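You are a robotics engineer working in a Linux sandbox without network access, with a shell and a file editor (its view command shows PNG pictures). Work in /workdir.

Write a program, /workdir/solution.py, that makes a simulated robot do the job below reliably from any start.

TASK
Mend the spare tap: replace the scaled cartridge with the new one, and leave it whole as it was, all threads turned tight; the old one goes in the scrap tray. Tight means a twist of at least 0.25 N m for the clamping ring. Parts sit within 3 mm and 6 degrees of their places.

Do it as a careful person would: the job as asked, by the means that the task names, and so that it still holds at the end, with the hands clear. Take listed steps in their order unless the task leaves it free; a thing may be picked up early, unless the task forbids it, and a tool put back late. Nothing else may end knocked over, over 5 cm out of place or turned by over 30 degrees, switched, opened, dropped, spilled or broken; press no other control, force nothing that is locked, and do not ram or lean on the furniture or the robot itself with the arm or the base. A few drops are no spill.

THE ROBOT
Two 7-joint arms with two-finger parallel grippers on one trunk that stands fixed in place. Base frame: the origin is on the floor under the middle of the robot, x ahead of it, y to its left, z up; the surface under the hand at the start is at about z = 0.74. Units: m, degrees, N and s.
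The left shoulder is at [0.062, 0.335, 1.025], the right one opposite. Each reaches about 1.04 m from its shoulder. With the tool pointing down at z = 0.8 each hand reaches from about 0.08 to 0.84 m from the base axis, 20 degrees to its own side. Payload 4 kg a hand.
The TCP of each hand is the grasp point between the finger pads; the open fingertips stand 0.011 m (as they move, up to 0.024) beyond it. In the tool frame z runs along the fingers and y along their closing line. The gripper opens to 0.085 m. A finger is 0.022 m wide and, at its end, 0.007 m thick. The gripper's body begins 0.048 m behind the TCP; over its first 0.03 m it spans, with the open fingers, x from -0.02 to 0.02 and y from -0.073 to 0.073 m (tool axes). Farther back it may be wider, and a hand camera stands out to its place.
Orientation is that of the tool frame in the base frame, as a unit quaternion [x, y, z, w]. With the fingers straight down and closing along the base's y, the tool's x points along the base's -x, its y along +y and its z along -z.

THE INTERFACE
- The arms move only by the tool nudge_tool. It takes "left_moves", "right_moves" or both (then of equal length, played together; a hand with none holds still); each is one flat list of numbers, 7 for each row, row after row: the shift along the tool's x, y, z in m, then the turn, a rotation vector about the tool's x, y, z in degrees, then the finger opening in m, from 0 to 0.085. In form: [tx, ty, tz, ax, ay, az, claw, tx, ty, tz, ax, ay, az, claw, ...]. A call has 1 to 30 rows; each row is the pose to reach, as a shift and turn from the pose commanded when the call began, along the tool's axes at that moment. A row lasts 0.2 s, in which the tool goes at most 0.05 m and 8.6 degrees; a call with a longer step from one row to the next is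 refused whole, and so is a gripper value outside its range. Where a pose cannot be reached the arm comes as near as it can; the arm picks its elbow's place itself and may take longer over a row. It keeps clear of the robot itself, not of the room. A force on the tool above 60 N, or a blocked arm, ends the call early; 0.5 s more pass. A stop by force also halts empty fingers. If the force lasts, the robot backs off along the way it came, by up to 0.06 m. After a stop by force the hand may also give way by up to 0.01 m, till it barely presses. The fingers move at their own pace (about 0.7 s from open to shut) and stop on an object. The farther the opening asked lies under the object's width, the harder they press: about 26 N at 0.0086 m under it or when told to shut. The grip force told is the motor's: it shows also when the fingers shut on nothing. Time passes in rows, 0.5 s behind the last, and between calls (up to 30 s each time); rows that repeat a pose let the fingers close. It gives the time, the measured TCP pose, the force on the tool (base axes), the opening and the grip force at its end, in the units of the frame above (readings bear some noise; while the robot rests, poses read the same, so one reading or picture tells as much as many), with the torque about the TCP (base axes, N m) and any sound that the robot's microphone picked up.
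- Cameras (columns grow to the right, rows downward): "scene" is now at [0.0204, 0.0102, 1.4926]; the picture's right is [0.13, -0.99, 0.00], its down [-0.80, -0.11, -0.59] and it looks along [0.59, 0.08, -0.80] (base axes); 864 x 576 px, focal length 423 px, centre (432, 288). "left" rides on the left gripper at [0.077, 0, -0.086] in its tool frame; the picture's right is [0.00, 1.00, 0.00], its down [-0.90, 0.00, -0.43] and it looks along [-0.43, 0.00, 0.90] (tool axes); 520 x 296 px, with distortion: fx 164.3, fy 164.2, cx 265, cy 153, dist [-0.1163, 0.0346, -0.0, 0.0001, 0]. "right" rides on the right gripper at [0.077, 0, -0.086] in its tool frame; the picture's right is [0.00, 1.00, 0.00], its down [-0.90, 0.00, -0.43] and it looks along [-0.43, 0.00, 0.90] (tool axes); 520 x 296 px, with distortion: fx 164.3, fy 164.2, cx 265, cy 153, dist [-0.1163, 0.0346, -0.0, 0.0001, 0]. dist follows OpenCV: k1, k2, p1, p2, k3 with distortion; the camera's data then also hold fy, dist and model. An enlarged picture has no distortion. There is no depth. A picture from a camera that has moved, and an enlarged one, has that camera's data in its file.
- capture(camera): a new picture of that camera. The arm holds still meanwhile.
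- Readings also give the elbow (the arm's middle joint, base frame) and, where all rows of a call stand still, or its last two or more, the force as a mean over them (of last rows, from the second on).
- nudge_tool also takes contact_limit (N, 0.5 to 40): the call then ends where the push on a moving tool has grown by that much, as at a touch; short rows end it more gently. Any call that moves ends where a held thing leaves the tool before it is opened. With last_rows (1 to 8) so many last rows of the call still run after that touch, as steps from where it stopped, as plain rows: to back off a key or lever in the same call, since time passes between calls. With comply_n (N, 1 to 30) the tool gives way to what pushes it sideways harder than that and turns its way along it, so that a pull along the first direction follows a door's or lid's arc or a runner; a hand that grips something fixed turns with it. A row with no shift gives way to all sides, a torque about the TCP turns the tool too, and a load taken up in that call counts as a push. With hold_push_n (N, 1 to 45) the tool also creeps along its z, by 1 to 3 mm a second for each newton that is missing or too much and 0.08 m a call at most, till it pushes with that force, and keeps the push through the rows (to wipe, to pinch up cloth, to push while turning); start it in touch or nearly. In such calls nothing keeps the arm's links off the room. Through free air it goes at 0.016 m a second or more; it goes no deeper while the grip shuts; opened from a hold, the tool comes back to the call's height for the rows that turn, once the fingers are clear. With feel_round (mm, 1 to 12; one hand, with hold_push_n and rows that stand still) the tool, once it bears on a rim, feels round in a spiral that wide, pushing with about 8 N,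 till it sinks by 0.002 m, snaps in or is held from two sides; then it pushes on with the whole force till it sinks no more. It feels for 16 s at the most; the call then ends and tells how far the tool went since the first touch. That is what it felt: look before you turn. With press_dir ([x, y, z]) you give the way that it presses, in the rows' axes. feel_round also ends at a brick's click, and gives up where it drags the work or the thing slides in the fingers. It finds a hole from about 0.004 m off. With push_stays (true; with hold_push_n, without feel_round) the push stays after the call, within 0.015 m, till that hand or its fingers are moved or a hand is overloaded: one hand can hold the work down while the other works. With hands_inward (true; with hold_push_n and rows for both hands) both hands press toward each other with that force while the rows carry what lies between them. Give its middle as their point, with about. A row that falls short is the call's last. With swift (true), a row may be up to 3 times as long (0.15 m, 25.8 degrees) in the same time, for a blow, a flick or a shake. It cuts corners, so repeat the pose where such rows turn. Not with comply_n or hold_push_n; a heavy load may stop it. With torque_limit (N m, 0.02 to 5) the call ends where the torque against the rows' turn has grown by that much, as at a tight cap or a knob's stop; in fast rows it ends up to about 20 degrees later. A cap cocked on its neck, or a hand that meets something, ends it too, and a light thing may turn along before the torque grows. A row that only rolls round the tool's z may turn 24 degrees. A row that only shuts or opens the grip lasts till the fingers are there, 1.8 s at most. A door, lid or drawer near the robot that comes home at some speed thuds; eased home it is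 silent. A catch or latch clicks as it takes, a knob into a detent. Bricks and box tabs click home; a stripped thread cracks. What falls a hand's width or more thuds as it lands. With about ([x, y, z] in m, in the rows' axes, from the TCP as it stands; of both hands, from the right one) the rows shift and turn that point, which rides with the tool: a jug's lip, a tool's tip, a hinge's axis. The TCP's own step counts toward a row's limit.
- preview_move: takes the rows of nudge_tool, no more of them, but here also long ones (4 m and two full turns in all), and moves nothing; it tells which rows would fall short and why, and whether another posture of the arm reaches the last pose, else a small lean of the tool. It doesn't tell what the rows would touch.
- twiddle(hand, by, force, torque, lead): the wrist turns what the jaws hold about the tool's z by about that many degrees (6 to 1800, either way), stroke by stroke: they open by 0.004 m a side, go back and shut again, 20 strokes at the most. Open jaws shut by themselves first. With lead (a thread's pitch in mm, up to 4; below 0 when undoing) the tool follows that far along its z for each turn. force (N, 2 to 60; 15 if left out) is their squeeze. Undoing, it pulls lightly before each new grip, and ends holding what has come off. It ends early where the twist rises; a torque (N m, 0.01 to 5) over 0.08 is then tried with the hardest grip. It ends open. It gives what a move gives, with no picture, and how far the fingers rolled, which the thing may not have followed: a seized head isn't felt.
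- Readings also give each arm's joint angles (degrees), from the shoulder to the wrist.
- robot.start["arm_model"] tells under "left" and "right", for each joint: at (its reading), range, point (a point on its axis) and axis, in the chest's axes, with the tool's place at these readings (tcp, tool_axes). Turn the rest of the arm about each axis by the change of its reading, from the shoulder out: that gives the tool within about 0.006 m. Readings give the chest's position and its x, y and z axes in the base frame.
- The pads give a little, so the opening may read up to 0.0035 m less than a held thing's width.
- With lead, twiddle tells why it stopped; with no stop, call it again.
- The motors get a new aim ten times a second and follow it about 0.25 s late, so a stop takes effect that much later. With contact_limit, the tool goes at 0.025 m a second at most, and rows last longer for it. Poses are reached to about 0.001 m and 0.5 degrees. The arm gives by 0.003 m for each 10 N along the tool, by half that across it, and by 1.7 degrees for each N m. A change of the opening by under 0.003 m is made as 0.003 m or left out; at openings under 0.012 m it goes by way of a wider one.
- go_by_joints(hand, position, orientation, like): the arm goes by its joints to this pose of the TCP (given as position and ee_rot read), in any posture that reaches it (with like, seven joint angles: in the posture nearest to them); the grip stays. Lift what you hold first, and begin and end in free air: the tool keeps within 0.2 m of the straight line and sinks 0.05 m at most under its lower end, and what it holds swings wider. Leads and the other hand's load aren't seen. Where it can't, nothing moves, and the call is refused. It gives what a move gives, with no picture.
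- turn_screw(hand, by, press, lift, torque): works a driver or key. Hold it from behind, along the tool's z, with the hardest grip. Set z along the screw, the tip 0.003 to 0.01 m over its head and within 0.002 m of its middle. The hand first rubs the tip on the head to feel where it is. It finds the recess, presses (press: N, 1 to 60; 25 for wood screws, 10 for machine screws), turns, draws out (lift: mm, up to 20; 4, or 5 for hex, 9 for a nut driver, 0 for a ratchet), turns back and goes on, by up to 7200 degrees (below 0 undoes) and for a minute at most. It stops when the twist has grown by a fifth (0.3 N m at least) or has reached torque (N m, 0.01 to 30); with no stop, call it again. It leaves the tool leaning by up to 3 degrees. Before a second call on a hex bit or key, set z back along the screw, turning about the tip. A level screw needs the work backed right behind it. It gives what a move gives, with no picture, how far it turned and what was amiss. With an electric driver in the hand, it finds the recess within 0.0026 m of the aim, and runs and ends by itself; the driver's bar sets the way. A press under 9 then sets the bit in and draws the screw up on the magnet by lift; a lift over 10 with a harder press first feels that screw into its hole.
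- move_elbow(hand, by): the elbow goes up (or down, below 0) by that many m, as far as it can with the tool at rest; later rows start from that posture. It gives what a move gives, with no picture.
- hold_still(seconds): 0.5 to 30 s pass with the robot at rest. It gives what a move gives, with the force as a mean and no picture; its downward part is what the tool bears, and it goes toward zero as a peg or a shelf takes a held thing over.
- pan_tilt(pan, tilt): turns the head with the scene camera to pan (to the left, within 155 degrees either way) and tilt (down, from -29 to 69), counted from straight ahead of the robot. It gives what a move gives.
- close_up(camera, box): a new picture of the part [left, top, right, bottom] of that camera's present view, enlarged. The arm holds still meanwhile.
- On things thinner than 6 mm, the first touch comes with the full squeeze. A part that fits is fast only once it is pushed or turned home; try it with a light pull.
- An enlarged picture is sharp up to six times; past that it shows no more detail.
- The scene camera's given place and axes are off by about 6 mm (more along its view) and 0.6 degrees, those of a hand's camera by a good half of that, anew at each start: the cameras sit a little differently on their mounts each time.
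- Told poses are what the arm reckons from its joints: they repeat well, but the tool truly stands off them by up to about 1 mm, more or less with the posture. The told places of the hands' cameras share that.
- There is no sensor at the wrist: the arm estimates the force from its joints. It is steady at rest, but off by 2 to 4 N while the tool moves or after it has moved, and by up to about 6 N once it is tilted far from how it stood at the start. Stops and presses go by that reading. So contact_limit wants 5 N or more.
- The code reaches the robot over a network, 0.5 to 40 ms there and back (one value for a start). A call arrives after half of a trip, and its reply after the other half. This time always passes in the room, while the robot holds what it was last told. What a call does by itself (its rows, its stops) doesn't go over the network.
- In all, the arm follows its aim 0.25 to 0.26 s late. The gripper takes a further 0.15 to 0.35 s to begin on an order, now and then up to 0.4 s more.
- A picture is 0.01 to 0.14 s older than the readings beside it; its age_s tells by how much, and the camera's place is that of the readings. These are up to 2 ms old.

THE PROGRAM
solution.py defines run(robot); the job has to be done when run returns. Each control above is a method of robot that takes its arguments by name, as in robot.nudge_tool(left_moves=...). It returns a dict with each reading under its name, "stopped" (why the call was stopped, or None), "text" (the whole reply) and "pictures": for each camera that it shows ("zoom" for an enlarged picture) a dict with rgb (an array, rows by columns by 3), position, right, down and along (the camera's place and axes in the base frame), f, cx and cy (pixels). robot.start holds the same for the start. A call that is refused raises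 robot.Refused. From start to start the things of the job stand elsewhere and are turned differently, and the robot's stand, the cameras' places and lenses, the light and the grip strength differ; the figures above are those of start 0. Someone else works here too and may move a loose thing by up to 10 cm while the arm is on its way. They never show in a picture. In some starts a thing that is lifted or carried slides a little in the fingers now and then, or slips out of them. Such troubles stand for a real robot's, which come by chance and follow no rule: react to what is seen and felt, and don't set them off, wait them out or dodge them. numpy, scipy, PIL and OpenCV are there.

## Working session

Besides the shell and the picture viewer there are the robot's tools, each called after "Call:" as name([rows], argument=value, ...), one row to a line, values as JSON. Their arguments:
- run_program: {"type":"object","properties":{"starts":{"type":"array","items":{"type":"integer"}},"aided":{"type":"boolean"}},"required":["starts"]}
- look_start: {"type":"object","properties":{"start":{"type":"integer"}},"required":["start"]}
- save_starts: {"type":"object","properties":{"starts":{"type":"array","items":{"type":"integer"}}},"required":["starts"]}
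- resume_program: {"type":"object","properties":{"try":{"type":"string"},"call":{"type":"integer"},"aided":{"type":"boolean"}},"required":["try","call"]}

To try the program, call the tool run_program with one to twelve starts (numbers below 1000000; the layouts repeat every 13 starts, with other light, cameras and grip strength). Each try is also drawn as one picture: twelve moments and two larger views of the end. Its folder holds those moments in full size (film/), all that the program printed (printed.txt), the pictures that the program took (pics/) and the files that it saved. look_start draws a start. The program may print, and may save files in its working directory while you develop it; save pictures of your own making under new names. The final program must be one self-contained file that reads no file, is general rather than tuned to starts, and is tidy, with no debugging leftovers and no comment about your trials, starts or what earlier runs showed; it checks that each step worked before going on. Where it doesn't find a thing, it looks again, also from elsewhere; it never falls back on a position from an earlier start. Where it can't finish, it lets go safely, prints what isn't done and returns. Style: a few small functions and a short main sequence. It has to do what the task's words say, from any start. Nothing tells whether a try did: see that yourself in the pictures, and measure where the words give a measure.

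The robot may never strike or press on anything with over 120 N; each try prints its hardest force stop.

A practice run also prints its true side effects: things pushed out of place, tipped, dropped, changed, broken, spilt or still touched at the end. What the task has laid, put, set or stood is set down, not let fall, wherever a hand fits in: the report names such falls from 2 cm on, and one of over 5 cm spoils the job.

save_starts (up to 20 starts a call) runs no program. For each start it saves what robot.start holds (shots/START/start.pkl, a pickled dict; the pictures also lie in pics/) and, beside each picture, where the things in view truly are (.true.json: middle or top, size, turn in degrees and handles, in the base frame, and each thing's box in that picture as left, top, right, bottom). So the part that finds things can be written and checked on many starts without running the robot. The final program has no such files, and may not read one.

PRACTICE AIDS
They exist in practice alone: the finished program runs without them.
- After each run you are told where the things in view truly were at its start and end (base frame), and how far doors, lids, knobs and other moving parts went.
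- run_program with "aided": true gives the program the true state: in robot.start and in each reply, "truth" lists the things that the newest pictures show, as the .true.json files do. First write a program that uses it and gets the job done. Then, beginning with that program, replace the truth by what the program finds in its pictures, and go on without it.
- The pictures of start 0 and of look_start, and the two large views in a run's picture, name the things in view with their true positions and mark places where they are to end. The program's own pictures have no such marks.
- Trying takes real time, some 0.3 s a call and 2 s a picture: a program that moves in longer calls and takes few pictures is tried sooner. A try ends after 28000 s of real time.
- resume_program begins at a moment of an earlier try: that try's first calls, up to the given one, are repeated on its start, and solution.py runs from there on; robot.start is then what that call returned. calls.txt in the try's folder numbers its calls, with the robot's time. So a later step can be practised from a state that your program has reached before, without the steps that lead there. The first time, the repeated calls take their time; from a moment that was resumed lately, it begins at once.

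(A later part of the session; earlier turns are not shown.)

```bash
cd /workdir; ls; ls src dev; wc -l src/*.py; cat src/h_steps.py
```

```text
dev
pics
runs
shots
solution.py
src
start0
dev:
best.py
build.py
cfg.sh
ch.py
col.py
dims.py
e1.py
e2.py
e3.py
e4.py
e5.py
e6.py
ed.py
fk.py
fl.sh
ft.py
glare.py
gt.py
lg.sh
lib0.py
lib1.py
mont.py
multi.py
sc.py
show.py
step.py
t1.py
t10.py
t11.py
t12.py
t13.py
t14.py
t2.py
t3.py
t4.py
t5.py
t6.py
t7.py
t8.py
t9.py
vis.py
vw.py

src:
a_geom.py
b_pic.py
c_things.py
d_arm.py
e_job.py
f_find.py
g_handle.py
h_steps.py
z_dev.py
  182 src/a_geom.py
  166 src/b_pic.py
  124 src/c_things.py
  205 src/d_arm.py
  141 src/e_job.py
  276 src/f_find.py
  198 src/g_handle.py
  295 src/h_steps.py
  149 src/z_dev.py
 1736 total
# ------------------------------------------------------------------ the steps

STROKE = 155  # how far the wrist rolls either way


def stroke_start(job, wrist):
    """Open the fingers, roll back to that wrist angle and take the ring again, on the tap's axis."""
    arm, ring = job.arm, job.ring
    arm.grip(ring.width + 0.014)
    arm.roll(wrist - arm.wrist)
    confirm(job, look_at(job, arm, job.tap), job.tap)
    goal = arm.over(ring.pose[:3, 3] + (0, 0, fingertips(ring.width) + 0.002), heading_of(arm.pose))
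    for _ in range(3):
        if norm(arm.pose[:3, 3] - goal[:3, 3]) > 0.0007:
            arm.move(goal)
    arm.grip(0)
    if abs(arm.read("width") - ring.width) > 0.003:
        raise Mishap("the fingers missed the ring")


def turn_ring(job, angle, **options):
    """Roll the hand with the ring, and keep track of its height. Tells whether something stopped the hand."""
    arm, ring = job.arm, job.ring
    start = heading_of(arm.pose)
    stopped = arm.roll(angle, **options)
    turned = (start - heading_of(arm.pose) + 15 * np.sign(angle)) % (360 * np.sign(angle)) - 15 * np.sign(angle)
    job.note_fitted(ring, np.clip(job.height(ring) - turned / 360 * PITCH, 0, THREAD))
    log(f"turned {turned:.0f} stopped {stopped} ring z {job.height(ring):.4f}")  #dev
    return stopped


def unscrew(job, ring):
    """Undo the ring that is in the fingers, till it lifts freely.
    At the very start of its thread it may stick, so from there it is first turned in a little."""
    arm = job.arm
    for _ in range(10):
        arm.part = None
        if job.height(ring) > THREAD - 1e-6:
            turn_ring(job, 40, step=10, torque_limit=0.3)
        arm.move(up(0.0015) @ arm.pose)
        turn_ring(job, -STROKE - arm.wrist)
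        free = job.height(ring) > THREAD - 1e-6
        if free:
            arm.part, arm.hold = ring, inv(arm.pose) @ job.tap.pose @ job.fitted.pop(ring)
            if not arm.feel(up(0.008) @ arm.pose):
                return
            job.note_fitted(ring, THREAD)
        stroke_start(job, STROKE - 40 * free)
    raise Stuck("the clamping ring does not come off")


def take_off(job, part):
    """Unscrew or pull a part off the tap, and stand it on the table."""
    arm = job.arm
    if not arm.part:
        locate(job)
        if not job.on_axis(part):
            return
        pick(job, part, *lay_ready(job, part))
    if part is not job.ring:
        job.fitted.pop(part, None)
        arm.move(up(0.02) @ arm.pose, 0.006)
    elif part in job.fitted:
        unscrew(job, part)
    park(job, arm)


def tray_spot(job):
    """An arm that reaches into the tray, and the spot nearest to the tray's middle that it reaches."""
    spots = apply(job.tray.pose, np.array(sorted(grid(*[np.linspace(-0.024, 0.024, 9)] * 2), key=norm)) + (0, 0, 0.004))
    for arm, spot in itertools.product([job.arm, *job.arms], spots):
        if norm(arm.stretch(spot + (0, 0, 0.115))) < 0.728:
            return arm, spot
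    raise Stuck("the scrap tray is out of reach")


def scrap(job, part):
    """Set the old cartridge down in the tray."""
    locate(job)
    arm, spot = tray_spot(job)
    if arm is not job.arm:
        take_off(job, part)
    if not arm.part:
        if job.in_tray(part) and not best_grip(job, job.arms, part, any_grips(part)):
            return
        pick(job, part, *lay_ready(job, part, taker=arm))
    job.fitted.pop(part, None)
    travel(job, arm, pose(spot + (0, 0, 0.04), heading_of(part.pose)) @ inv(arm.hold))
    confirm(job, look_at(job, arm, job.tray), job.tray, 0.024)
    other, spot = tray_spot(job)
    if other is not arm:
        raise Mishap("the tray is out of this hand's reach")
    set_down(job, arm, pose(spot, heading_of(part.pose)))
    confirm(job, look_at(job, arm, part), part)
    if not job.in_tray(part):
        raise Mishap(f"the {part.name} is not in the tray")


def sight(job, arm):
    """With a part over the tap, measure how it sits in the hand and where the tap is."""
    part, picture = arm.part, look_at(job, arm, job.tap)
    pads = arm.pose @ up(0.012)
    guesses = [changed(part.pose, np.array([0, 0, z, 0, tilt, 0]), pads) for z in (0, 4, 8) for tilt in (0, 10, -10)]
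    match, m = judge(job, [picture], part, guesses, 0.003, IN_HAND, frame=pads)
    log_hold(arm, m)  #dev
    if match > SEEN:
        part.pose, arm.hold = m, inv(arm.pose) @ m
    confirm(job, picture, job.tap)
    return match > SEEN


def put_on(job, part, proud):
    """Lower a part onto the tap till it rests, at most so far above its seat; it stays in the hand."""
    arm, tap = job.arm, job.tap

    def hand(height):
        heading = heading_of(part.pose if part is job.ring else tap.pose)
        return pose(apply(tap.pose, np.array([0, 0, part.seat + height])), heading) @ inv(arm.hold)

    def too_high():
        log(f"put_on {part.name} high {arm.pose[2, 3] - hand(0)[2, 3]:.4f} off {arm.pose[:2, 3] - hand(0)[:2, 3]}")  #dev
        return arm.pose[2, 3] - hand(0)[2, 3] > proud

    locate(job)
    if not arm.part:
        pick(job, part, *lay_ready(job, part, None if part is job.ring else tap.pose))
    travel(job, arm, hand(part.entry + 0.014))
    if not sight(job, arm) or tilt_of(arm.hold @ FLIP) > 6:
        park(job, arm)
        part.lost = True
        raise Mishap(f"the {part.name} sat askew in the hand")
    arm.line_up(hand(part.entry + 0.003))
    inject_catch(job, arm, "on", 0)  #dev
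    arm.feel(hand(-0.003))
    if too_high():
        arm.stay(2, hold_push_n=10, feel_round=3)
    if too_high():
        park(job, arm)
        part.lost = True
        raise Mishap(f"the {part.name} did not go on")


def insert(job, part):
    put_on(job, part, 0.004)
    job.arm.let_go()
    job.note_fitted(part)


def press_on(job, part, opening):
    """Put a push-fit part on, and press on its top with the fingertips till it snaps home."""
    arm, job.snapped = job.arm, False
    put_on(job, part, 0.006)
    arm.let_go()
    top = apply(job.tap.pose, np.array([0, 0, part.seat + part.skin[:, 2].max() + fingertips(opening)]))
    hand = arm.over(top, heading_of(arm.pose))
    arm.grip(opening)
    arm.move(up(0.012) @ hand)
    arm.feel(up(-0.003) @ hand)
    for force in (33, 45):
        log(f"press {part.name} high {arm.pose[2, 3] - hand[2, 3]:.4f} snapped {job.snapped}")  #dev
        arm.stay(6, hold_push_n=force)
        if job.snapped:
            break
    arm.move(up(0.049) @ arm.pose, 0.05)
    if not job.snapped:
        raise Mishap(f"the {part.name} did not snap home")
    job.note_fitted(part)


def twists(arm, count):
    """The torques read while the hand turns on clockwise in very small steps."""
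    for _ in range(count):
        arm.roll(1.5)
        yield arm.read("wrist_torque")[2]


def tighten(arm, idle):
    """Turn on while the ring resists, till the fingers slip on it. Tells whether it bore well over the twist asked."""
    felt = []
    for twist in twists(arm, 24):
        felt.append(twist - idle)
        if len(felt) > 3 and np.mean(felt[-3:]) < 0.1:
            break
    log("felt " + " ".join(f"{t:.2f}" for t in felt))  #dev
    return np.convolve(felt, np.ones(3) / 3, "valid").max() > 0.4


def turn_till_tight(job, ring):
    """Screw the ring down, slowly for the last part. Tells whether it got tight."""
    arm, idle = job.arm, None
    for _ in range(8):
        stroke_start(job, -STROKE)
        arm.move(up(-0.0025) @ arm.pose)
        if idle is None:
            idle = np.mean(list(twists(arm, 4)))
            log(f"idle {idle:.2f} grip {arm.read('gripper_force')}")  #dev
        for _ in range(4):
            left, fast = STROKE - arm.wrist, job.height(ring) / PITCH * 360 - 150
            if left < 25:
                break
            angle, step = (min(left, fast), 20) if fast > 25 else (left, 6)
            if turn_ring(job, angle, step=step, torque_limit=0.3) and tighten(arm, idle):
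                return True
    return False


def screw_on(job, ring):
    locate(job)
    if ring in job.fitted:
        pick(job, ring, *lay_ready(job, ring))
    else:
        put_on(job, ring, 0.0085)
        job.note_fitted(ring, THREAD)
    tight = turn_till_tight(job, ring)
    job.arm.let_go()
    log(f"tight {tight} ring z {job.height(ring):.4f}")  #dev
    if not tight or job.height(ring) > 0.001:
        take_off(job, ring)
        raise Mishap("the ring's thread did not take")
    job.note_fitted(ring)


def inspect(job):
    """See the tap whole, with the lever where it was."""
    arm, lever = job.arm, job.lever
    locate(job)
    arm.opening = WIDE
    travel(job, arm, arm.over(apply(job.tap.pose, np.array([0, 0, 0.21])), heading_of(job.tap.pose)))
    picture = look_at(job, arm, job.tap)
    confirm(job, picture, job.tap)
    seat = lever.pose
    confirm(job, picture, lever)
    log(f"lever off {lever.pose[:3, 3] - seat[:3, 3]} {angle_between(lever.pose, seat):.1f}")  #dev
    if norm(lever.pose[:3, 3] - seat[:3, 3]) > 0.003 or angle_between(lever.pose, seat) > 6:
        raise Stuck("the lever does not sit as it did")


# ------------------------------------------------------------------ the job

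def loosen(job):
    """Open a hand that is shut on something fixed."""
    if job.busy and not job.busy.part and not job.busy.opening:
        job.busy.let_go()


def attempt(job, step, *details):
    for _ in range(12):
        try:
            return step(job, *details)
        except (Mishap, job.robot.Refused) as mishap:
            print(f"Trying again: {mishap}.")
            log_mishap(job, mishap)  #dev
            loosen(job)
    raise Stuck("it went wrong too often")


def withdraw(job):
    """Set down what is still held, and take the hand away."""
    loosen(job)
    if job.busy and job.busy.part:
        park(job, job.busy)
    if job.busy:
        rest(job, job.busy)


def run(robot):
    robot = Spy(robot)  #dev
    job = Job(robot)
    if TORTURE: return torture(job)  #dev
    steps = {"find the things": (survey,),
             "measure the tap": (measure_tap,),
             "stand the new cartridge ready": (lay_ready, job.new),
             "pull off the lever": (take_off, job.lever),
             "pull off the shroud": (take_off, job.shroud),
             "unscrew the clamping ring": (take_off, job.ring),
             "put the scaled cartridge in the tray": (scrap, job.old),
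             "put in the new cartridge": (insert, job.new),
             "screw the ring tight": (screw_on, job.ring),
             "press on the shroud": (press_on, job.shroud, 0.03),
             "press on the lever": (press_on, job.lever, 0.0),
             "check the tap": (inspect,)}
    try:
        for name in list(steps):
            log_step(job, steps[name])  #dev
            if STOP and STOP in name: return log_end(job)  #dev
            attempt(job, *steps[name])
            del steps[name]
        print("The tap is mended.")
    except Stuck as reason:
        print(f"Stopped: {reason}. Not done: {'; '.join(steps)}.")
    try:
        attempt(job, withdraw)
    except Stuck as reason:
        print(f"The hand could not be cleared: {reason}.")
    log_end(job)  #dev
```

```bash
cd /workdir; cat src/g_handle.py; cat dev/lg.sh; cd dev; W=230 ./lg.sh 045 85 40 52
```

```text
# ------------------------------------------------------------------ picking up and setting down

LEAN = 63  # how far the hand may lean from pointing down


def top_grips(part):
    """Ways to hold a standing part from above: (the hand's pose in the part's frame, width, price)."""
    return [(pose((0, 0, part.tips + fingertips(part.width)), heading) @ FLIP, part.width, 0)
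            for heading in np.arange(0, 360, 360 / part.faces)]


def fingers_fit(part, grip, width):
    """Whether the hand, shut or ajar, keeps clear of the floor and of the rest of the part."""
    (shut, surface), (ajar, _) = hand_shape(width + 0.002), hand_shape(width + 0.009)
    return apply(part.pose @ grip, surface)[:, 2].min() > part.foot(part.pose) + 0.001 \
        and room(shut, grip, part.skin) > -0.0005 and room(ajar, grip, part.skin) > 0.0025


def any_grips(part):
    """All ways to pinch the part as it lies, the hand pointing more or less down.
    Those are cheapest that hold well, lean little and let it be set down upright."""
    for frame, length, width, faces in part.pinches:
        line = np.linspace((0, 0, 0), (0, 0, length), 20)
        for turn, slope in itertools.product(np.arange(0, 360, 360 / faces), range(0, 360, 15)):
            way = pose(heading=turn) @ pose(tilt=(0, slope, 0))
            lean = 180 - tilt_of(part.pose @ frame @ way)
            if lean > LEAN or abs((part.pose @ frame @ way)[2, 1]) > 0.5:
                continue
            for along, bite in itertools.product(np.arange(-0.009, length + 0.01, 0.004), (0.004, 0.009)):
                tips = up(along) @ way @ up(bite)
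                x, _, z = apply(inv(tips), line).T
                held = length * np.mean((abs(x) < 0.009) & (-0.03 < z) & (z < -0.003))
                grip, leverage = frame @ tips @ up(-fingertips(width)), norm((frame @ tips)[:3, 3] - part.heavy)
                if held > 0.004 and fingers_fit(part, grip, width):
                    weakness = 20000 * max(0, 0.012 - held) + 12000 * (0.009 - bite) + 2000 * leverage
                    yield grip, width, weakness + 4 * lean + landing(part, grip, width)[0]


def landing(part, grip, width):
    """(price, pose) of the most nearly upright way in which a part can be set down from this grip."""
    hands, corners = part.stands @ grip, np.concatenate([s.corners for s in hand_shape(round(width, 3))[0]])
    tilts, leans = np.degrees(np.arccos(np.clip([part.stands[:, 2, 2], -hands[:, 2, 2]], -1, 1)))
    lowest = (corners @ hands[:, 2, :3].T + hands[:, 2, 3]).min(0)
    free = (leans < LEAN) & (abs(hands[:, 2, 1]) < 0.5) & (lowest > 0.0005)
    prices = np.where(free, 5 * tilts + 600 * (tilts // 75) + 2 * leans, np.inf)
    return prices.min(), part.stands[prices.argmin()]


def way_out(hand):
    """Shifts that take a hand back along its fingers and then up."""
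    stages = (0, 0), (0.015, 0), (0.03, 0), (0.045, 0), (0.045, 0.03), (0.045, 0.06)
    return [pose((0, 0, rise) - back * hand[:3, 2]) for back, rise in stages]


def crowding(obstacles, hand, width, opening):
    """A price for how near the hand, open or shut, comes to things on its way to a pose; infinite if it touches."""
    solids, least = hand_shape(round(width, 3))[0][:6] + hand_shape(round(opening, 3))[0], 0.02
    for shift in way_out(hand):
        least = min(least, room(solids, shift @ hand, obstacles))
        if least < 0.002:
            return np.inf
    return 8000 * (0.02 - least)


def best_grip(job, arms, part, grips, goal=None):
    """The handiest (arm, grip, width, opening) that brings the part out freely and, if given, to a goal; or None."""
    obstacles, best, choice = job.obstacles(part, part.foot(part.pose) + 0.004).data, np.inf, None
    apart = np.min([s.distance(apply(inv(part.pose), obstacles)) for s in part.solids], 0) > 0.002
    beside = obstacles[apart & (not job.on_axis(part))]
    options = [(price + extra + 400 * (arm is not job.arm), arm, grip, width, width + play)
               for (grip, width, price), arm, (play, extra) in itertools.product(grips, arms, ((0.02, 0), (0.009, 80)))]
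    for price, arm, grip, width, opening in sorted(options, key=lambda option: option[0]):
        hand = part.pose @ grip
        if price < best:
            price += sum(map(arm.strain, [hand, hand @ up(-0.045)] + ([] if goal is None else [goal @ grip]))) / 2
            price += 300 * sum(gap(hand, m) < 0.03 and angle_between(hand, m) < 35 for m in job.missed)
        if price < best:
            price += crowding(obstacles, hand, width, opening)
        if price < best and all(room(part.solids, shift @ part.pose, beside) > -0.002 for shift in way_out(hand)):
            best, choice = price, (arm, grip, width, opening)
    return choice


def pick(job, part, arm, grip, width, opening):
    """Look once more from close by, then move in and close on the part."""
    thing = job.tap if part in job.fitted else part
    arm.opening = round(opening, 3)
    for _ in range(3):
        travel(job, arm, part.pose @ grip @ up(-0.04))
        before = part.pose
        confirm(job, look_at(job, arm, thing), thing)
        if axis_angle(before, part.pose) > 6:
            raise Mishap(f"the {part.name} lies otherwise than it seemed")
        if gap(before, part.pose) < 0.006:
            break
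    arm.move(part.pose @ grip @ up(-0.035))
    arm.feel(part.pose @ grip, 8)
    short = (inv(part.pose @ grip) @ arm.pose)[2, 3] < -0.004
    if not short:
        arm.grip(0)
    if short or abs(arm.read("width") - width) > 0.004:
        job.fitted.pop(part, None)
        part.lost = True
        job.missed.append(arm.pose)
        arm.let_go()
        raise Mishap(f"the fingers missed the {part.name}")
    hold = inv(arm.pose) @ part.pose
    arm.part, arm.held_width, arm.stand = part, arm.read("width"), landing(part, grip, width)[1]
    arm.hold = pose((0, -(hold @ grip)[1, 3], 0)) @ hold
    return arm


def free_spot(job, arm, attitude):
    """A pose for the held part on the table before the board, turned any way and clear of everything else; or None."""
    part, obstacles, ranked = arm.part, job.obstacles(arm.part, job.table + 0.006), []
    for spot in apply(job.board.pose, grid(np.arange(-0.27, 0.28, 0.03), (-0.2, -0.25))):
        handy = max(job.arm.strain(job.arm.over(spot + (0, 0, height))) for height in (0.02, 0.12))
        for heading in range(0, 360, 30) if all(norm(spot - taken) > 0.06 for taken in job.taken) else ():
            m = part.rested(pose(spot, heading) @ attitude, job.table)
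            price = min(handy, 1000) + 1000 * (gap(m, job.tap.pose) + 0.3 * gap(m, part.pose))
            ranked.append((price + sum(arm.strain(up(rise) @ m @ inv(arm.hold)) for rise in (0, 0.04)) / 2, m))
    ranked = sorted((r for r in ranked if r[0] < np.inf), key=lambda r: r[0])
    for space, (_, m) in itertools.product((0.036, 0.015), ranked):
        if clearance(obstacles, apply(m, part.skin)) > space and \
                crowding(obstacles.data, m @ inv(arm.hold), arm.held_width, arm.held_width + 0.02) < 80:
            return m


def set_down(job, arm, goal):
    """Lower the held part till it stands, and let go."""
    part, hand = arm.part, goal @ inv(arm.hold)
    travel(job, arm, up(0.022) @ hand)
    inject_catch(job, arm, "down", 0)  #dev
    for _ in range(2):
        if arm.pose[2, 3] > hand[2, 3] + 0.003:
            arm.feel(up(-0.008) @ hand)
    log(f"set down {part.name} high {arm.pose[2, 3] - hand[2, 3]:.4f}")  #dev
    if gap(arm.pose, hand) > 0.006 or arm.pose[2, 3] > hand[2, 3] + 0.018:
        job.taken.append(goal[:3, 3])
        raise Mishap(f"the {part.name} did not get down to its place")
    part.pose, part.lost = up(goal[2, 3] - part.pose[2, 3]) @ part.pose, tilt_of(goal) > 8
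    arm.let_go()


def park(job, arm):
    """Set the held part down on a free spot: as upright as the grip allows, or else as it is."""
    part = arm.part
    for attitude in (arm.stand, pose(-part.pose[:3, 3]) @ part.pose):
        if (spot := free_spot(job, arm, attitude)) is not None:
            return set_down(job, arm, spot)
    job.missed.append(arm.pose)
    arm.give_up()
    raise Mishap(f"this grip reaches no free place for the {part.name}")


def fetch(job, wanted):
    """Bring a part that has fallen over or is hard to get at into the open, turning it toward upright.
    If no hand can get at it, a part that lies next to it is moved."""
    loose = [part for part in job.parts if part not in job.fitted and not part.lost]
    away = {part: norm(part.place() - wanted.place()) for part in loose}
    for part in sorted(loose, key=away.get):
        if away[part] < 0.1 and (choice := best_grip(job, job.arms, part, any_grips(part))):
            arm = pick(job, part, *choice)
            if arm.feel(arm.pose @ up(-0.045), 10):
                arm.let_go()
            else:
                park(job, arm)
            part.lost = True
            return
    raise Stuck(f"no hand can get at the {wanted.name}")


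def locate(job):
    """Look for whatever has been lost sight of. A ring that has fallen onto its thread may have caught it."""
    for thing in (job.tap, job.tray, *job.parts):
        if thing.lost and thing not in job.fitted:
            search(job, thing)
            m = inv(job.tap.pose) @ thing.pose
            if thing is job.ring and tilt_of(m) < 8 and norm(m[:3, 3] - (0, 0, thing.seat + THREAD)) < 0.007:
                job.note_fitted(thing, THREAD)


def lay_ready(job, part, goal=None, taker=None):
    """Bring the part to stand where a hand, by default the working one, can take it from above; gives that grip."""
    for _ in range(7):
        for arm in job.arms:
            if arm.part:
                park(job, arm)
        locate(job)
        if tilt_of(part.pose) < 8:
            if part is job.new and goal is not None:
                find_lug(job, part)
            if choice := best_grip(job, [taker or job.arm], part, top_grips(part), goal):
                return choice
        fetch(job, part)
    raise Stuck(f"the {part.name} could not be stood up")


#!/bin/bash
# lg.sh run start fromcall tocall
awk -v a=$3 -v b=$4 '$1>=a && $1<=b' /workdir/runs/$1_start$2/log.txt | grep -v TRUTH | sed 's/  */ /g; s/stopped in row/row/; s/the force on the tool changed by as much as wa/touch/; s/contact_limit/cl/; s/clamping //; s/ cartridge//' | cut -c1-${W:-200}
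 41 83.5 FIT 9 tap match=0.58 col=1.00 p=[0.6432 0.0096 0.7486] h=-90.0 tilt=0.0 TRUE [0.643, -0.024, 0.812] yaw 0.0 tilt 0 err=[0.3 0.6 0.6]
 42 84.6 l p=[0.6436 0.0102 0.9223] h=-89.8 tilt=0.4 err=[0.4 0.6 0.4] F=[-1.7, -1.5, 0.2] Tz=-0.09 w=0.0732 wr=60 q56=2,86 
 43 87.0 l p=[0.6432 0.0095 0.8868] h=-89.8 tilt=0.3 err=[-0. -0.1 -0.1] F=[-1.5, -0.6, 0.3] Tz=-0.19 w=0.0732 wr=60 q56=2,80 {'cl': 8} 
 44 88.6 l p=[0.6431 0.0095 0.8868] h=-89.8 tilt=0.3 err= F=[-1.4, -0.6, 0.3] Tz=-0.13 w=0.0528 wr=60 q56=2,80 
 45 89.9 l p=[0.6431 0.0096 0.9073] h=-89.8 tilt=0.4 err=[0. 0.1 0.5] F=[-0.5, -0.7, -0.9] Tz=-0.26 w=0.0528 wr=60 q56=2,83 ['heard: pop']
 46 92.2 l p=[0.6429 0.0094 0.9382] h=-89.8 tilt=0.4 err=[-0.2 -0.2 -0.2] F=[-1.4, -1.2, -2.7] Tz=-0.16 w=0.0528 wr=60 q56=2,88 {'cl': 10} 
 47 95.9 l p=[0.4605 0.1062 0.7926] h=-89.8 tilt=0.3 err=[ 0.6 0.8 -0.2] F=[-1.4, -0.1, 0.6] Tz=0.12 w=0.0528 wr=58 q56=3,37 
 48 97.5 l p=[0.4601 0.1064 0.7771] h=-89.8 tilt=0.1 err=[ 0.2 1. 22.3] F=[-0.6, -1.6, -0.3] Tz=0.15 w=0.0536 wr=58 q56=3,35 {'cl': 6} ['stops so far: 1, the hardest at 60 N', 'row 6 (left hand): the force on the tool passed its l
 49 98.5 l p=[0.4599 0.1063 0.777 ] h=-89.8 tilt=0.3 err=[ 0. 0.9 22.2] F=[-0.5, -0.9, 0.9] Tz=0.01 w=0.0528 wr=58 q56=3,35 {'cl': 6} ['stops so far: 1, the hardest at 60 N', 'row 2 (left hand): touchs asked; the commanded p']
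 49 98.5 set down shroud high 0.0142
 50 99.6 l p=[0.4599 0.1063 0.777 ] h=-89.8 tilt=0.3 err= F=[-0.4, -0.9, 0.8] Tz=-0.01 w=0.0736 wr=58 q56=3,35 ['stops so far: 1, the hardest at 60 N']
 51 100.6 l p=[0.4602 0.1063 0.8221] h=-89.7 tilt=0.4 err=[0.5 0.1 0.1] F=[0.8, -1.3, 0.1] Tz=-0.2 w=0.0736 wr=58 q56=3,42 ['stops so far: 1, the hardest at 60 N']
 51 100.6 STEP take_off ring real 124
 52 104.5 l p=[0.6435 0.0098 0.9295] h=-89.9 tilt=0.2 err=[ 0.3 0.2 -0.2] F=[-1.2, -0.9, 0.8] Tz=-0.09 w=0.0684 wr=60 q56=3,87 ['stops so far: 1, the hardest at 60 N']
```

```bash
cd /workdir; cat src/d_arm.py; awk '$1>=44 && $1<=54' runs/045_start85/log.txt | cut -c1-420
```

```text
# ------------------------------------------------------------------ an arm

WIDE, UPPER_ARM, FOREARM, WRIST = 0.085, 0.421, 0.315, 0.31


def fingertips(opening):
    """How far the fingertips stand beyond the TCP."""
    return np.interp(opening, [0.025, 0.045, 0.053, 0.07, WIDE], [0.0238, 0.022, 0.0208, 0.017, 0.011])


@functools.cache
def hand_shape(opening):
    """The hand's solids in the tool frame, the wrist and camera last, and points all over them."""
    half, tip = opening * 500, fingertips(opening) * 1000
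    finger = (11, 7, tip - 38, tip), (11, 14, tip - 38, tip - 16), (14, 31, -48, tip - 38)
    solids = [box((-wide, wide), (side * half, side * (half + thick)), (start, end))
              for side in (-1, 1) for wide, thick, start, end in finger]
    solids += [box((-20, 20), (-half - 31, half + 31), (-78, -48)), lathe((45, -78), (55, -160), (55, -360), sides=24),
               box((30, 102), (-62, 62), (-125, -80))]
    return solids, skin(solids)


def open_pads():
    """The plates and rubber pads of the wide open fingers, in the tool frame."""
    profile = [(-11, -25), (11, -25), (11, 8.5), (7.4, 12.1), (-7.4, 12.1), (-11, 8.5)]
    edges = [(k + i, k + (i + 1) % 6) for k in (0, 6) for i in range(6)] + [(0, 6), (1, 7)]
    return [Solid(np.array([(x, side * y, z) for y in faces for x, z in profile]) / 1000, edges)
            for side in (-1, 1) for faces in ((42.4, 43.8), (43.8, 48.7))]


class Arm:
    """One arm. Its heading is the direction in which its camera stands out.
    part: what it holds; hold: that part's pose in the tool frame; stand: the attitude in which to set it down."""

    def __init__(self, job, side):
        self.job, self.side, self.sign = job, side, 1 if side == "left" else -1
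        self.shoulder = np.array([0.06, 0.33 * self.sign, 1.025])
        self.lens = job.reply["pictures"][side]
        self.mount, self.mount_error = inv(self.pose) @ camera_pose(self.lens), np.eye(4)
        self.opening = WIDE
        self.part = self.hold = self.held_width = self.stand = None

    def read(self, name):
        return self.job.reply[f"{self.side}_{name}"]

    @property
    def pose(self):
        return pose(self.read("position"), tilt=Rotation.from_quat(self.read("ee_rot")).as_rotvec(degrees=True))

    @property
    def wrist(self):
        """The last joint's angle, counted as a roll about the tool's z."""
        return self.read("joint angles")[6] * self.sign

    @property
    def span(self):
        """The fingers' opening as read, to the mm."""
        return round(max(self.read("width"), 0), 3)

    def stretch(self, place):
        """From the shoulder to the wrist, with the hand pointing down at a place."""
        return place + (0, 0, WRIST) - self.shoulder

    def over(self, place, heading=None):
        """The hand pointing down at a place, by default with the wrist at ease."""
        x, y, _ = place - self.shoulder
        return pose(place, np.degrees(np.arctan2(y, x)) - 60 * self.sign if heading is None else heading) @ FLIP

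    def wrist_angles(self, m):
        """The last three joints' angles at a pose with the elbow up, or None out of reach."""
        x, y, z = reach = apply(m, np.array([0, 0, -WRIST])) - self.shoulder
        length = norm(reach)
        if not 0.25 < length < 0.728 or np.hypot(x, y) < 0.2 or y * self.sign < -0.53:
            return None
        dip = np.arccos((FOREARM ** 2 + length ** 2 - UPPER_ARM ** 2) / (2 * FOREARM * length))
        forearm = Rotation.from_euler("ZY", [np.arctan2(y, x), np.arccos(z / length) + dip])
        swing, bend, twist = (forearm.inv() * Rotation.from_matrix(m[:3, :3])).as_euler("ZYZ", degrees=True)
        return swing, bend, wrap(twist + 180)

    def strain(self, m):
        """How far from ease the wrist is at a pose; infinite if it should not go there."""
        swing, bend, twist = self.wrist_angles(m) or (0, 0, 0)
        allowed = abs(swing) < 100 and 20 < bend < 114 and abs(twist) < 150
        return abs(twist - 60 * self.sign) + abs(swing) if allowed else np.inf

    def straightens(self, m):
        """Whether the hand comes in line with the forearm at a pose, so that the wrist may flip over."""
        swing, bend, _ = self.wrist_angles(m) or (0, 90, 0)
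        return bend < 18 or abs(swing) > 105

    def unwind(self):
        """Rise well above everything and go by the joints to the posture of the start."""
        self.move(up(max(0, 1.1 - self.pose[2, 3])) @ self.pose)
        start = {name: self.job.robot.start[f"{self.side}_{name}"] for name in ("position", "ee_rot", "joint angles")}
        with contextlib.suppress(self.job.robot.Refused):
            self.job.reply = self.job.robot.go_by_joints(hand=self.side, position=[*start["position"][:2], 1.15],
                                                         orientation=start["ee_rot"], like=start["joint angles"])
        log_move(self, self.pose, {"unwind": 1})  #dev
        self.check_hold()

    def raise_elbow(self):
        """Long turns of the hand drag the elbow sideways; bring it back up."""
        across = np.cross((0, 0, 1), apply(self.pose, np.array([0, 0, -WRIST])) - self.shoulder)
        if abs((self.read("elbow") - self.shoulder) @ across) > 0.08 * norm(across):
            self.job.reply = self.job.robot.move_elbow(hand=self.side, by=0.3)
            log_move(self, self.pose, {"elbow": 1})  #dev
            self.check_hold()

    def path(self, goal, step):
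        """Poses from here to the goal, rolling the way that the wrist allows."""
        start = self.pose
        change = inv(start) @ goal
        turn = Rotation.from_matrix(change[:3, :3])
        roll = np.degrees(2 * np.arctan2(*turn.as_quat()[2:]))
        swing = (turn * Rotation.from_euler("z", -roll, degrees=True)).as_rotvec(degrees=True)
        angles = self.wrist_angles(goal)
        wanted = 0 if abs(wrap(roll)) < 20 else (angles[2] if angles else 0) - self.wrist
        roll = wanted + wrap(roll - wanted)
        count = 1 + int(max(norm(change[:3, 3]) / step, np.hypot(roll, norm(swing)) / 8))
        return [start @ pose(change[:3, 3] * s, roll * s, swing * s) for s in np.linspace(0, 1, count + 1)]

    def follow(self, poses, **options):
        """Go from the first pose through the others. Tells whether something stopped the arm."""
        for first in range(0, len(poses) - 1, 30):
            rows = [inv(poses[first]) @ m for m in poses[first + 1:first + 31]]
            moves = [float(v) for m in rows for v in
                     (*m[:3, 3], *Rotation.from_matrix(m[:3, :3]).as_rotvec(degrees=True), self.opening)]
            self.job.reply = self.job.robot.nudge_tool(**{f"{self.side}_moves": moves}, **options)
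            self.job.snapped |= "heard: snap" in self.job.reply["text"]
            log_move(self, poses[-1], options)  #dev
            self.check_hold()
            if self.job.reply["stopped"]:
                return True
        return False

    def check_hold(self):
        """Keep track of the held part, and notice when the fingers are empty or have shut on something else."""
        if self.part:
            part, self.part.pose = self.part, self.pose @ self.hold
            if self.read("width") < self.held_width - 0.005 or "left the tool" in (self.job.reply["stopped"] or ""):
                self.give_up()
                raise Mishap(f"the {part.name} slipped out of the hand")

    def give_up(self):
        """Lower whatever is in the fingers till it stands, and let go. The part will have to be looked for."""
        self.part.lost, self.part = True, None
        self.stay()
        if self.read("width") > 0.004:
            self.feel(up(-0.08) @ self.pose)
        self.let_go(self.held_width)

    def move(self, goal, step=0.025, **options):
        return self.follow(self.path(goal, step), **options)

    def feel(self, goal, force=6):
        """Move slowly. Tells whether the hand touched something on the way."""
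        return self.move(goal, 0.004, contact_limit=force)

    def line_up(self, goal):
        """Come down to the goal in steps, each of which makes up for the last one's error."""
        for height in (0.008, 0.003, 0):
            self.move(up(height) @ goal)

    def roll(self, angle, step=22, **options):
        """Turn about the tool's z alone; clockwise, seen from above, when pointing down."""
        count = 1 + int(abs(angle) / step)
        return self.follow([pose(heading=a) for a in np.linspace(0, angle, count + 1)], **options)

    def stay(self, rows=1, **options):
        return self.follow([np.eye(4)] * (rows + 1), **options)

    def grip(self, opening):
        self.opening, self.part = min(round(opening, 3), WIDE), None
        self.stay()

    def let_go(self, width=0):
        """Open the fingers past what they hold, or past that width, and lift them clear."""
        self.grip(max(self.read("width"), width) + 0.02)
        self.move(self.pose @ up(-0.045))

    def look(self, points, margin=0.0):
        """An enlarged picture of these points and a level margin round them, once the arm has settled."""
        self.job.reply = self.job.robot.hold_still(seconds=0.5)
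        self.check_hold()
        seen = apply(inv(self.pose @ self.mount), (points[:, None] + grid(*[(-margin, margin)] * 2)).reshape(-1, 3))
        rays = seen[:, :2] / np.maximum(seen[:, 2:], 0.03)
        squares = (rays ** 2).sum(1, keepdims=True).clip(0, 2)
        bend = 1 + self.lens["dist"][0] * squares + self.lens["dist"][1] * squares ** 2
        at = rays * bend * self.lens["f"] + (self.lens["cx"], self.lens["cy"])
        picture = Picture(self.job.close_up(self.side, at, self.lens), self.mount_error)
        picture.hand = moved(self.pose, hand_shape(self.span)[0][:-2])
        picture.holder = self.pose, self.read('width')  #dev
        return picture

    def learn_camera(self):
        """Learn how the hand's camera truly sits from how it sees the open fingers."""
        pads = open_pads()
        picture = self.look(apply(self.pose, np.concatenate([pad.corners for pad in pads])))
        match, m = fit([picture], pads, [self.pose @ up(z) for z in (-0.008, -0.004, 0, 0.004, 0.008)], 0.009, ON_MOUNT)
        log_pads(self, picture, pads, match, m)  #dev
        if match < 0.4:
            raise Mishap(f"the {self.side} hand's fingers were not seen")
        self.mount_error = self.mount_error @ inv(picture.camera) @ self.pose @ inv(m) @ picture.camera


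  44   88.6    l p=[0.6431 0.0095 0.8868] h=-89.8 tilt=0.3 err= F=[-1.4, -0.6, 0.3] Tz=-0.13 w=0.0528 wr=60 q56=2,80  
  45   89.9    l p=[0.6431 0.0096 0.9073] h=-89.8 tilt=0.4 err=[0.  0.1 0.5] F=[-0.5, -0.7, -0.9] Tz=-0.26 w=0.0528 wr=60 q56=2,83  ['heard: pop']
  46   92.2    l p=[0.6429 0.0094 0.9382] h=-89.8 tilt=0.4 err=[-0.2 -0.2 -0.2] F=[-1.4, -1.2, -2.7] Tz=-0.16 w=0.0528 wr=60 q56=2,88 {'contact_limit': 10} 
  47   95.9    l p=[0.4605 0.1062 0.7926] h=-89.8 tilt=0.3 err=[ 0.6  0.8 -0.2] F=[-1.4, -0.1, 0.6] Tz=0.12 w=0.0528 wr=58 q56=3,37  
  48   97.5    l p=[0.4601 0.1064 0.7771] h=-89.8 tilt=0.1 err=[ 0.2  1.  22.3] F=[-0.6, -1.6, -0.3] Tz=0.15 w=0.0536 wr=58 q56=3,35 {'contact_limit': 6} ['stops so far: 1, the hardest at 60 N', 'stopped in row 6 (left hand): the force on the tool passed its limit at 60 N (the readings are from ']
  49   98.5    l p=[0.4599 0.1063 0.777 ] h=-89.8 tilt=0.3 err=[ 0.   0.9 22.2] F=[-0.5, -0.9, 0.9] Tz=0.01 w=0.0528 wr=58 q56=3,35 {'contact_limit': 6} ['stops so far: 1, the hardest at 60 N', 'stopped in row 2 (left hand): the force on the tool changed by as much as was asked; the commanded p']
  49   98.5 set down shroud high 0.0142
  50   99.6    l p=[0.4599 0.1063 0.777 ] h=-89.8 tilt=0.3 err= F=[-0.4, -0.9, 0.8] Tz=-0.01 w=0.0736 wr=58 q56=3,35  ['stops so far: 1, the hardest at 60 N']
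  51  100.6    l p=[0.4602 0.1063 0.8221] h=-89.7 tilt=0.4 err=[0.5 0.1 0.1] F=[0.8, -1.3, 0.1] Tz=-0.2 w=0.0736 wr=58 q56=3,42  ['stops so far: 1, the hardest at 60 N']
  51  100.6 STEP take_off clamping ring real 124
  52  104.5    l p=[0.6435 0.0098 0.9295] h=-89.9 tilt=0.2 err=[ 0.3  0.2 -0.2] F=[-1.2, -0.9, 0.8] Tz=-0.09 w=0.0684 wr=60 q56=3,87  ['stops so far: 1, the hardest at 60 N']
  54  105.6 FIT 10 tap match=0.66 col=0.71 p=[0.6433 0.01   0.7486] h=-90.2 tilt=0.0 TRUE [0.643, -0.024, 0.812] yaw 0.0 tilt 0 err=[0.2 1.  0.6]
  54  105.6 TRUTH new car [0.543, -0.159, 0.783] y144.0 t0; clampin [0.643, 0.01, 0.874] y0.0 t0
```

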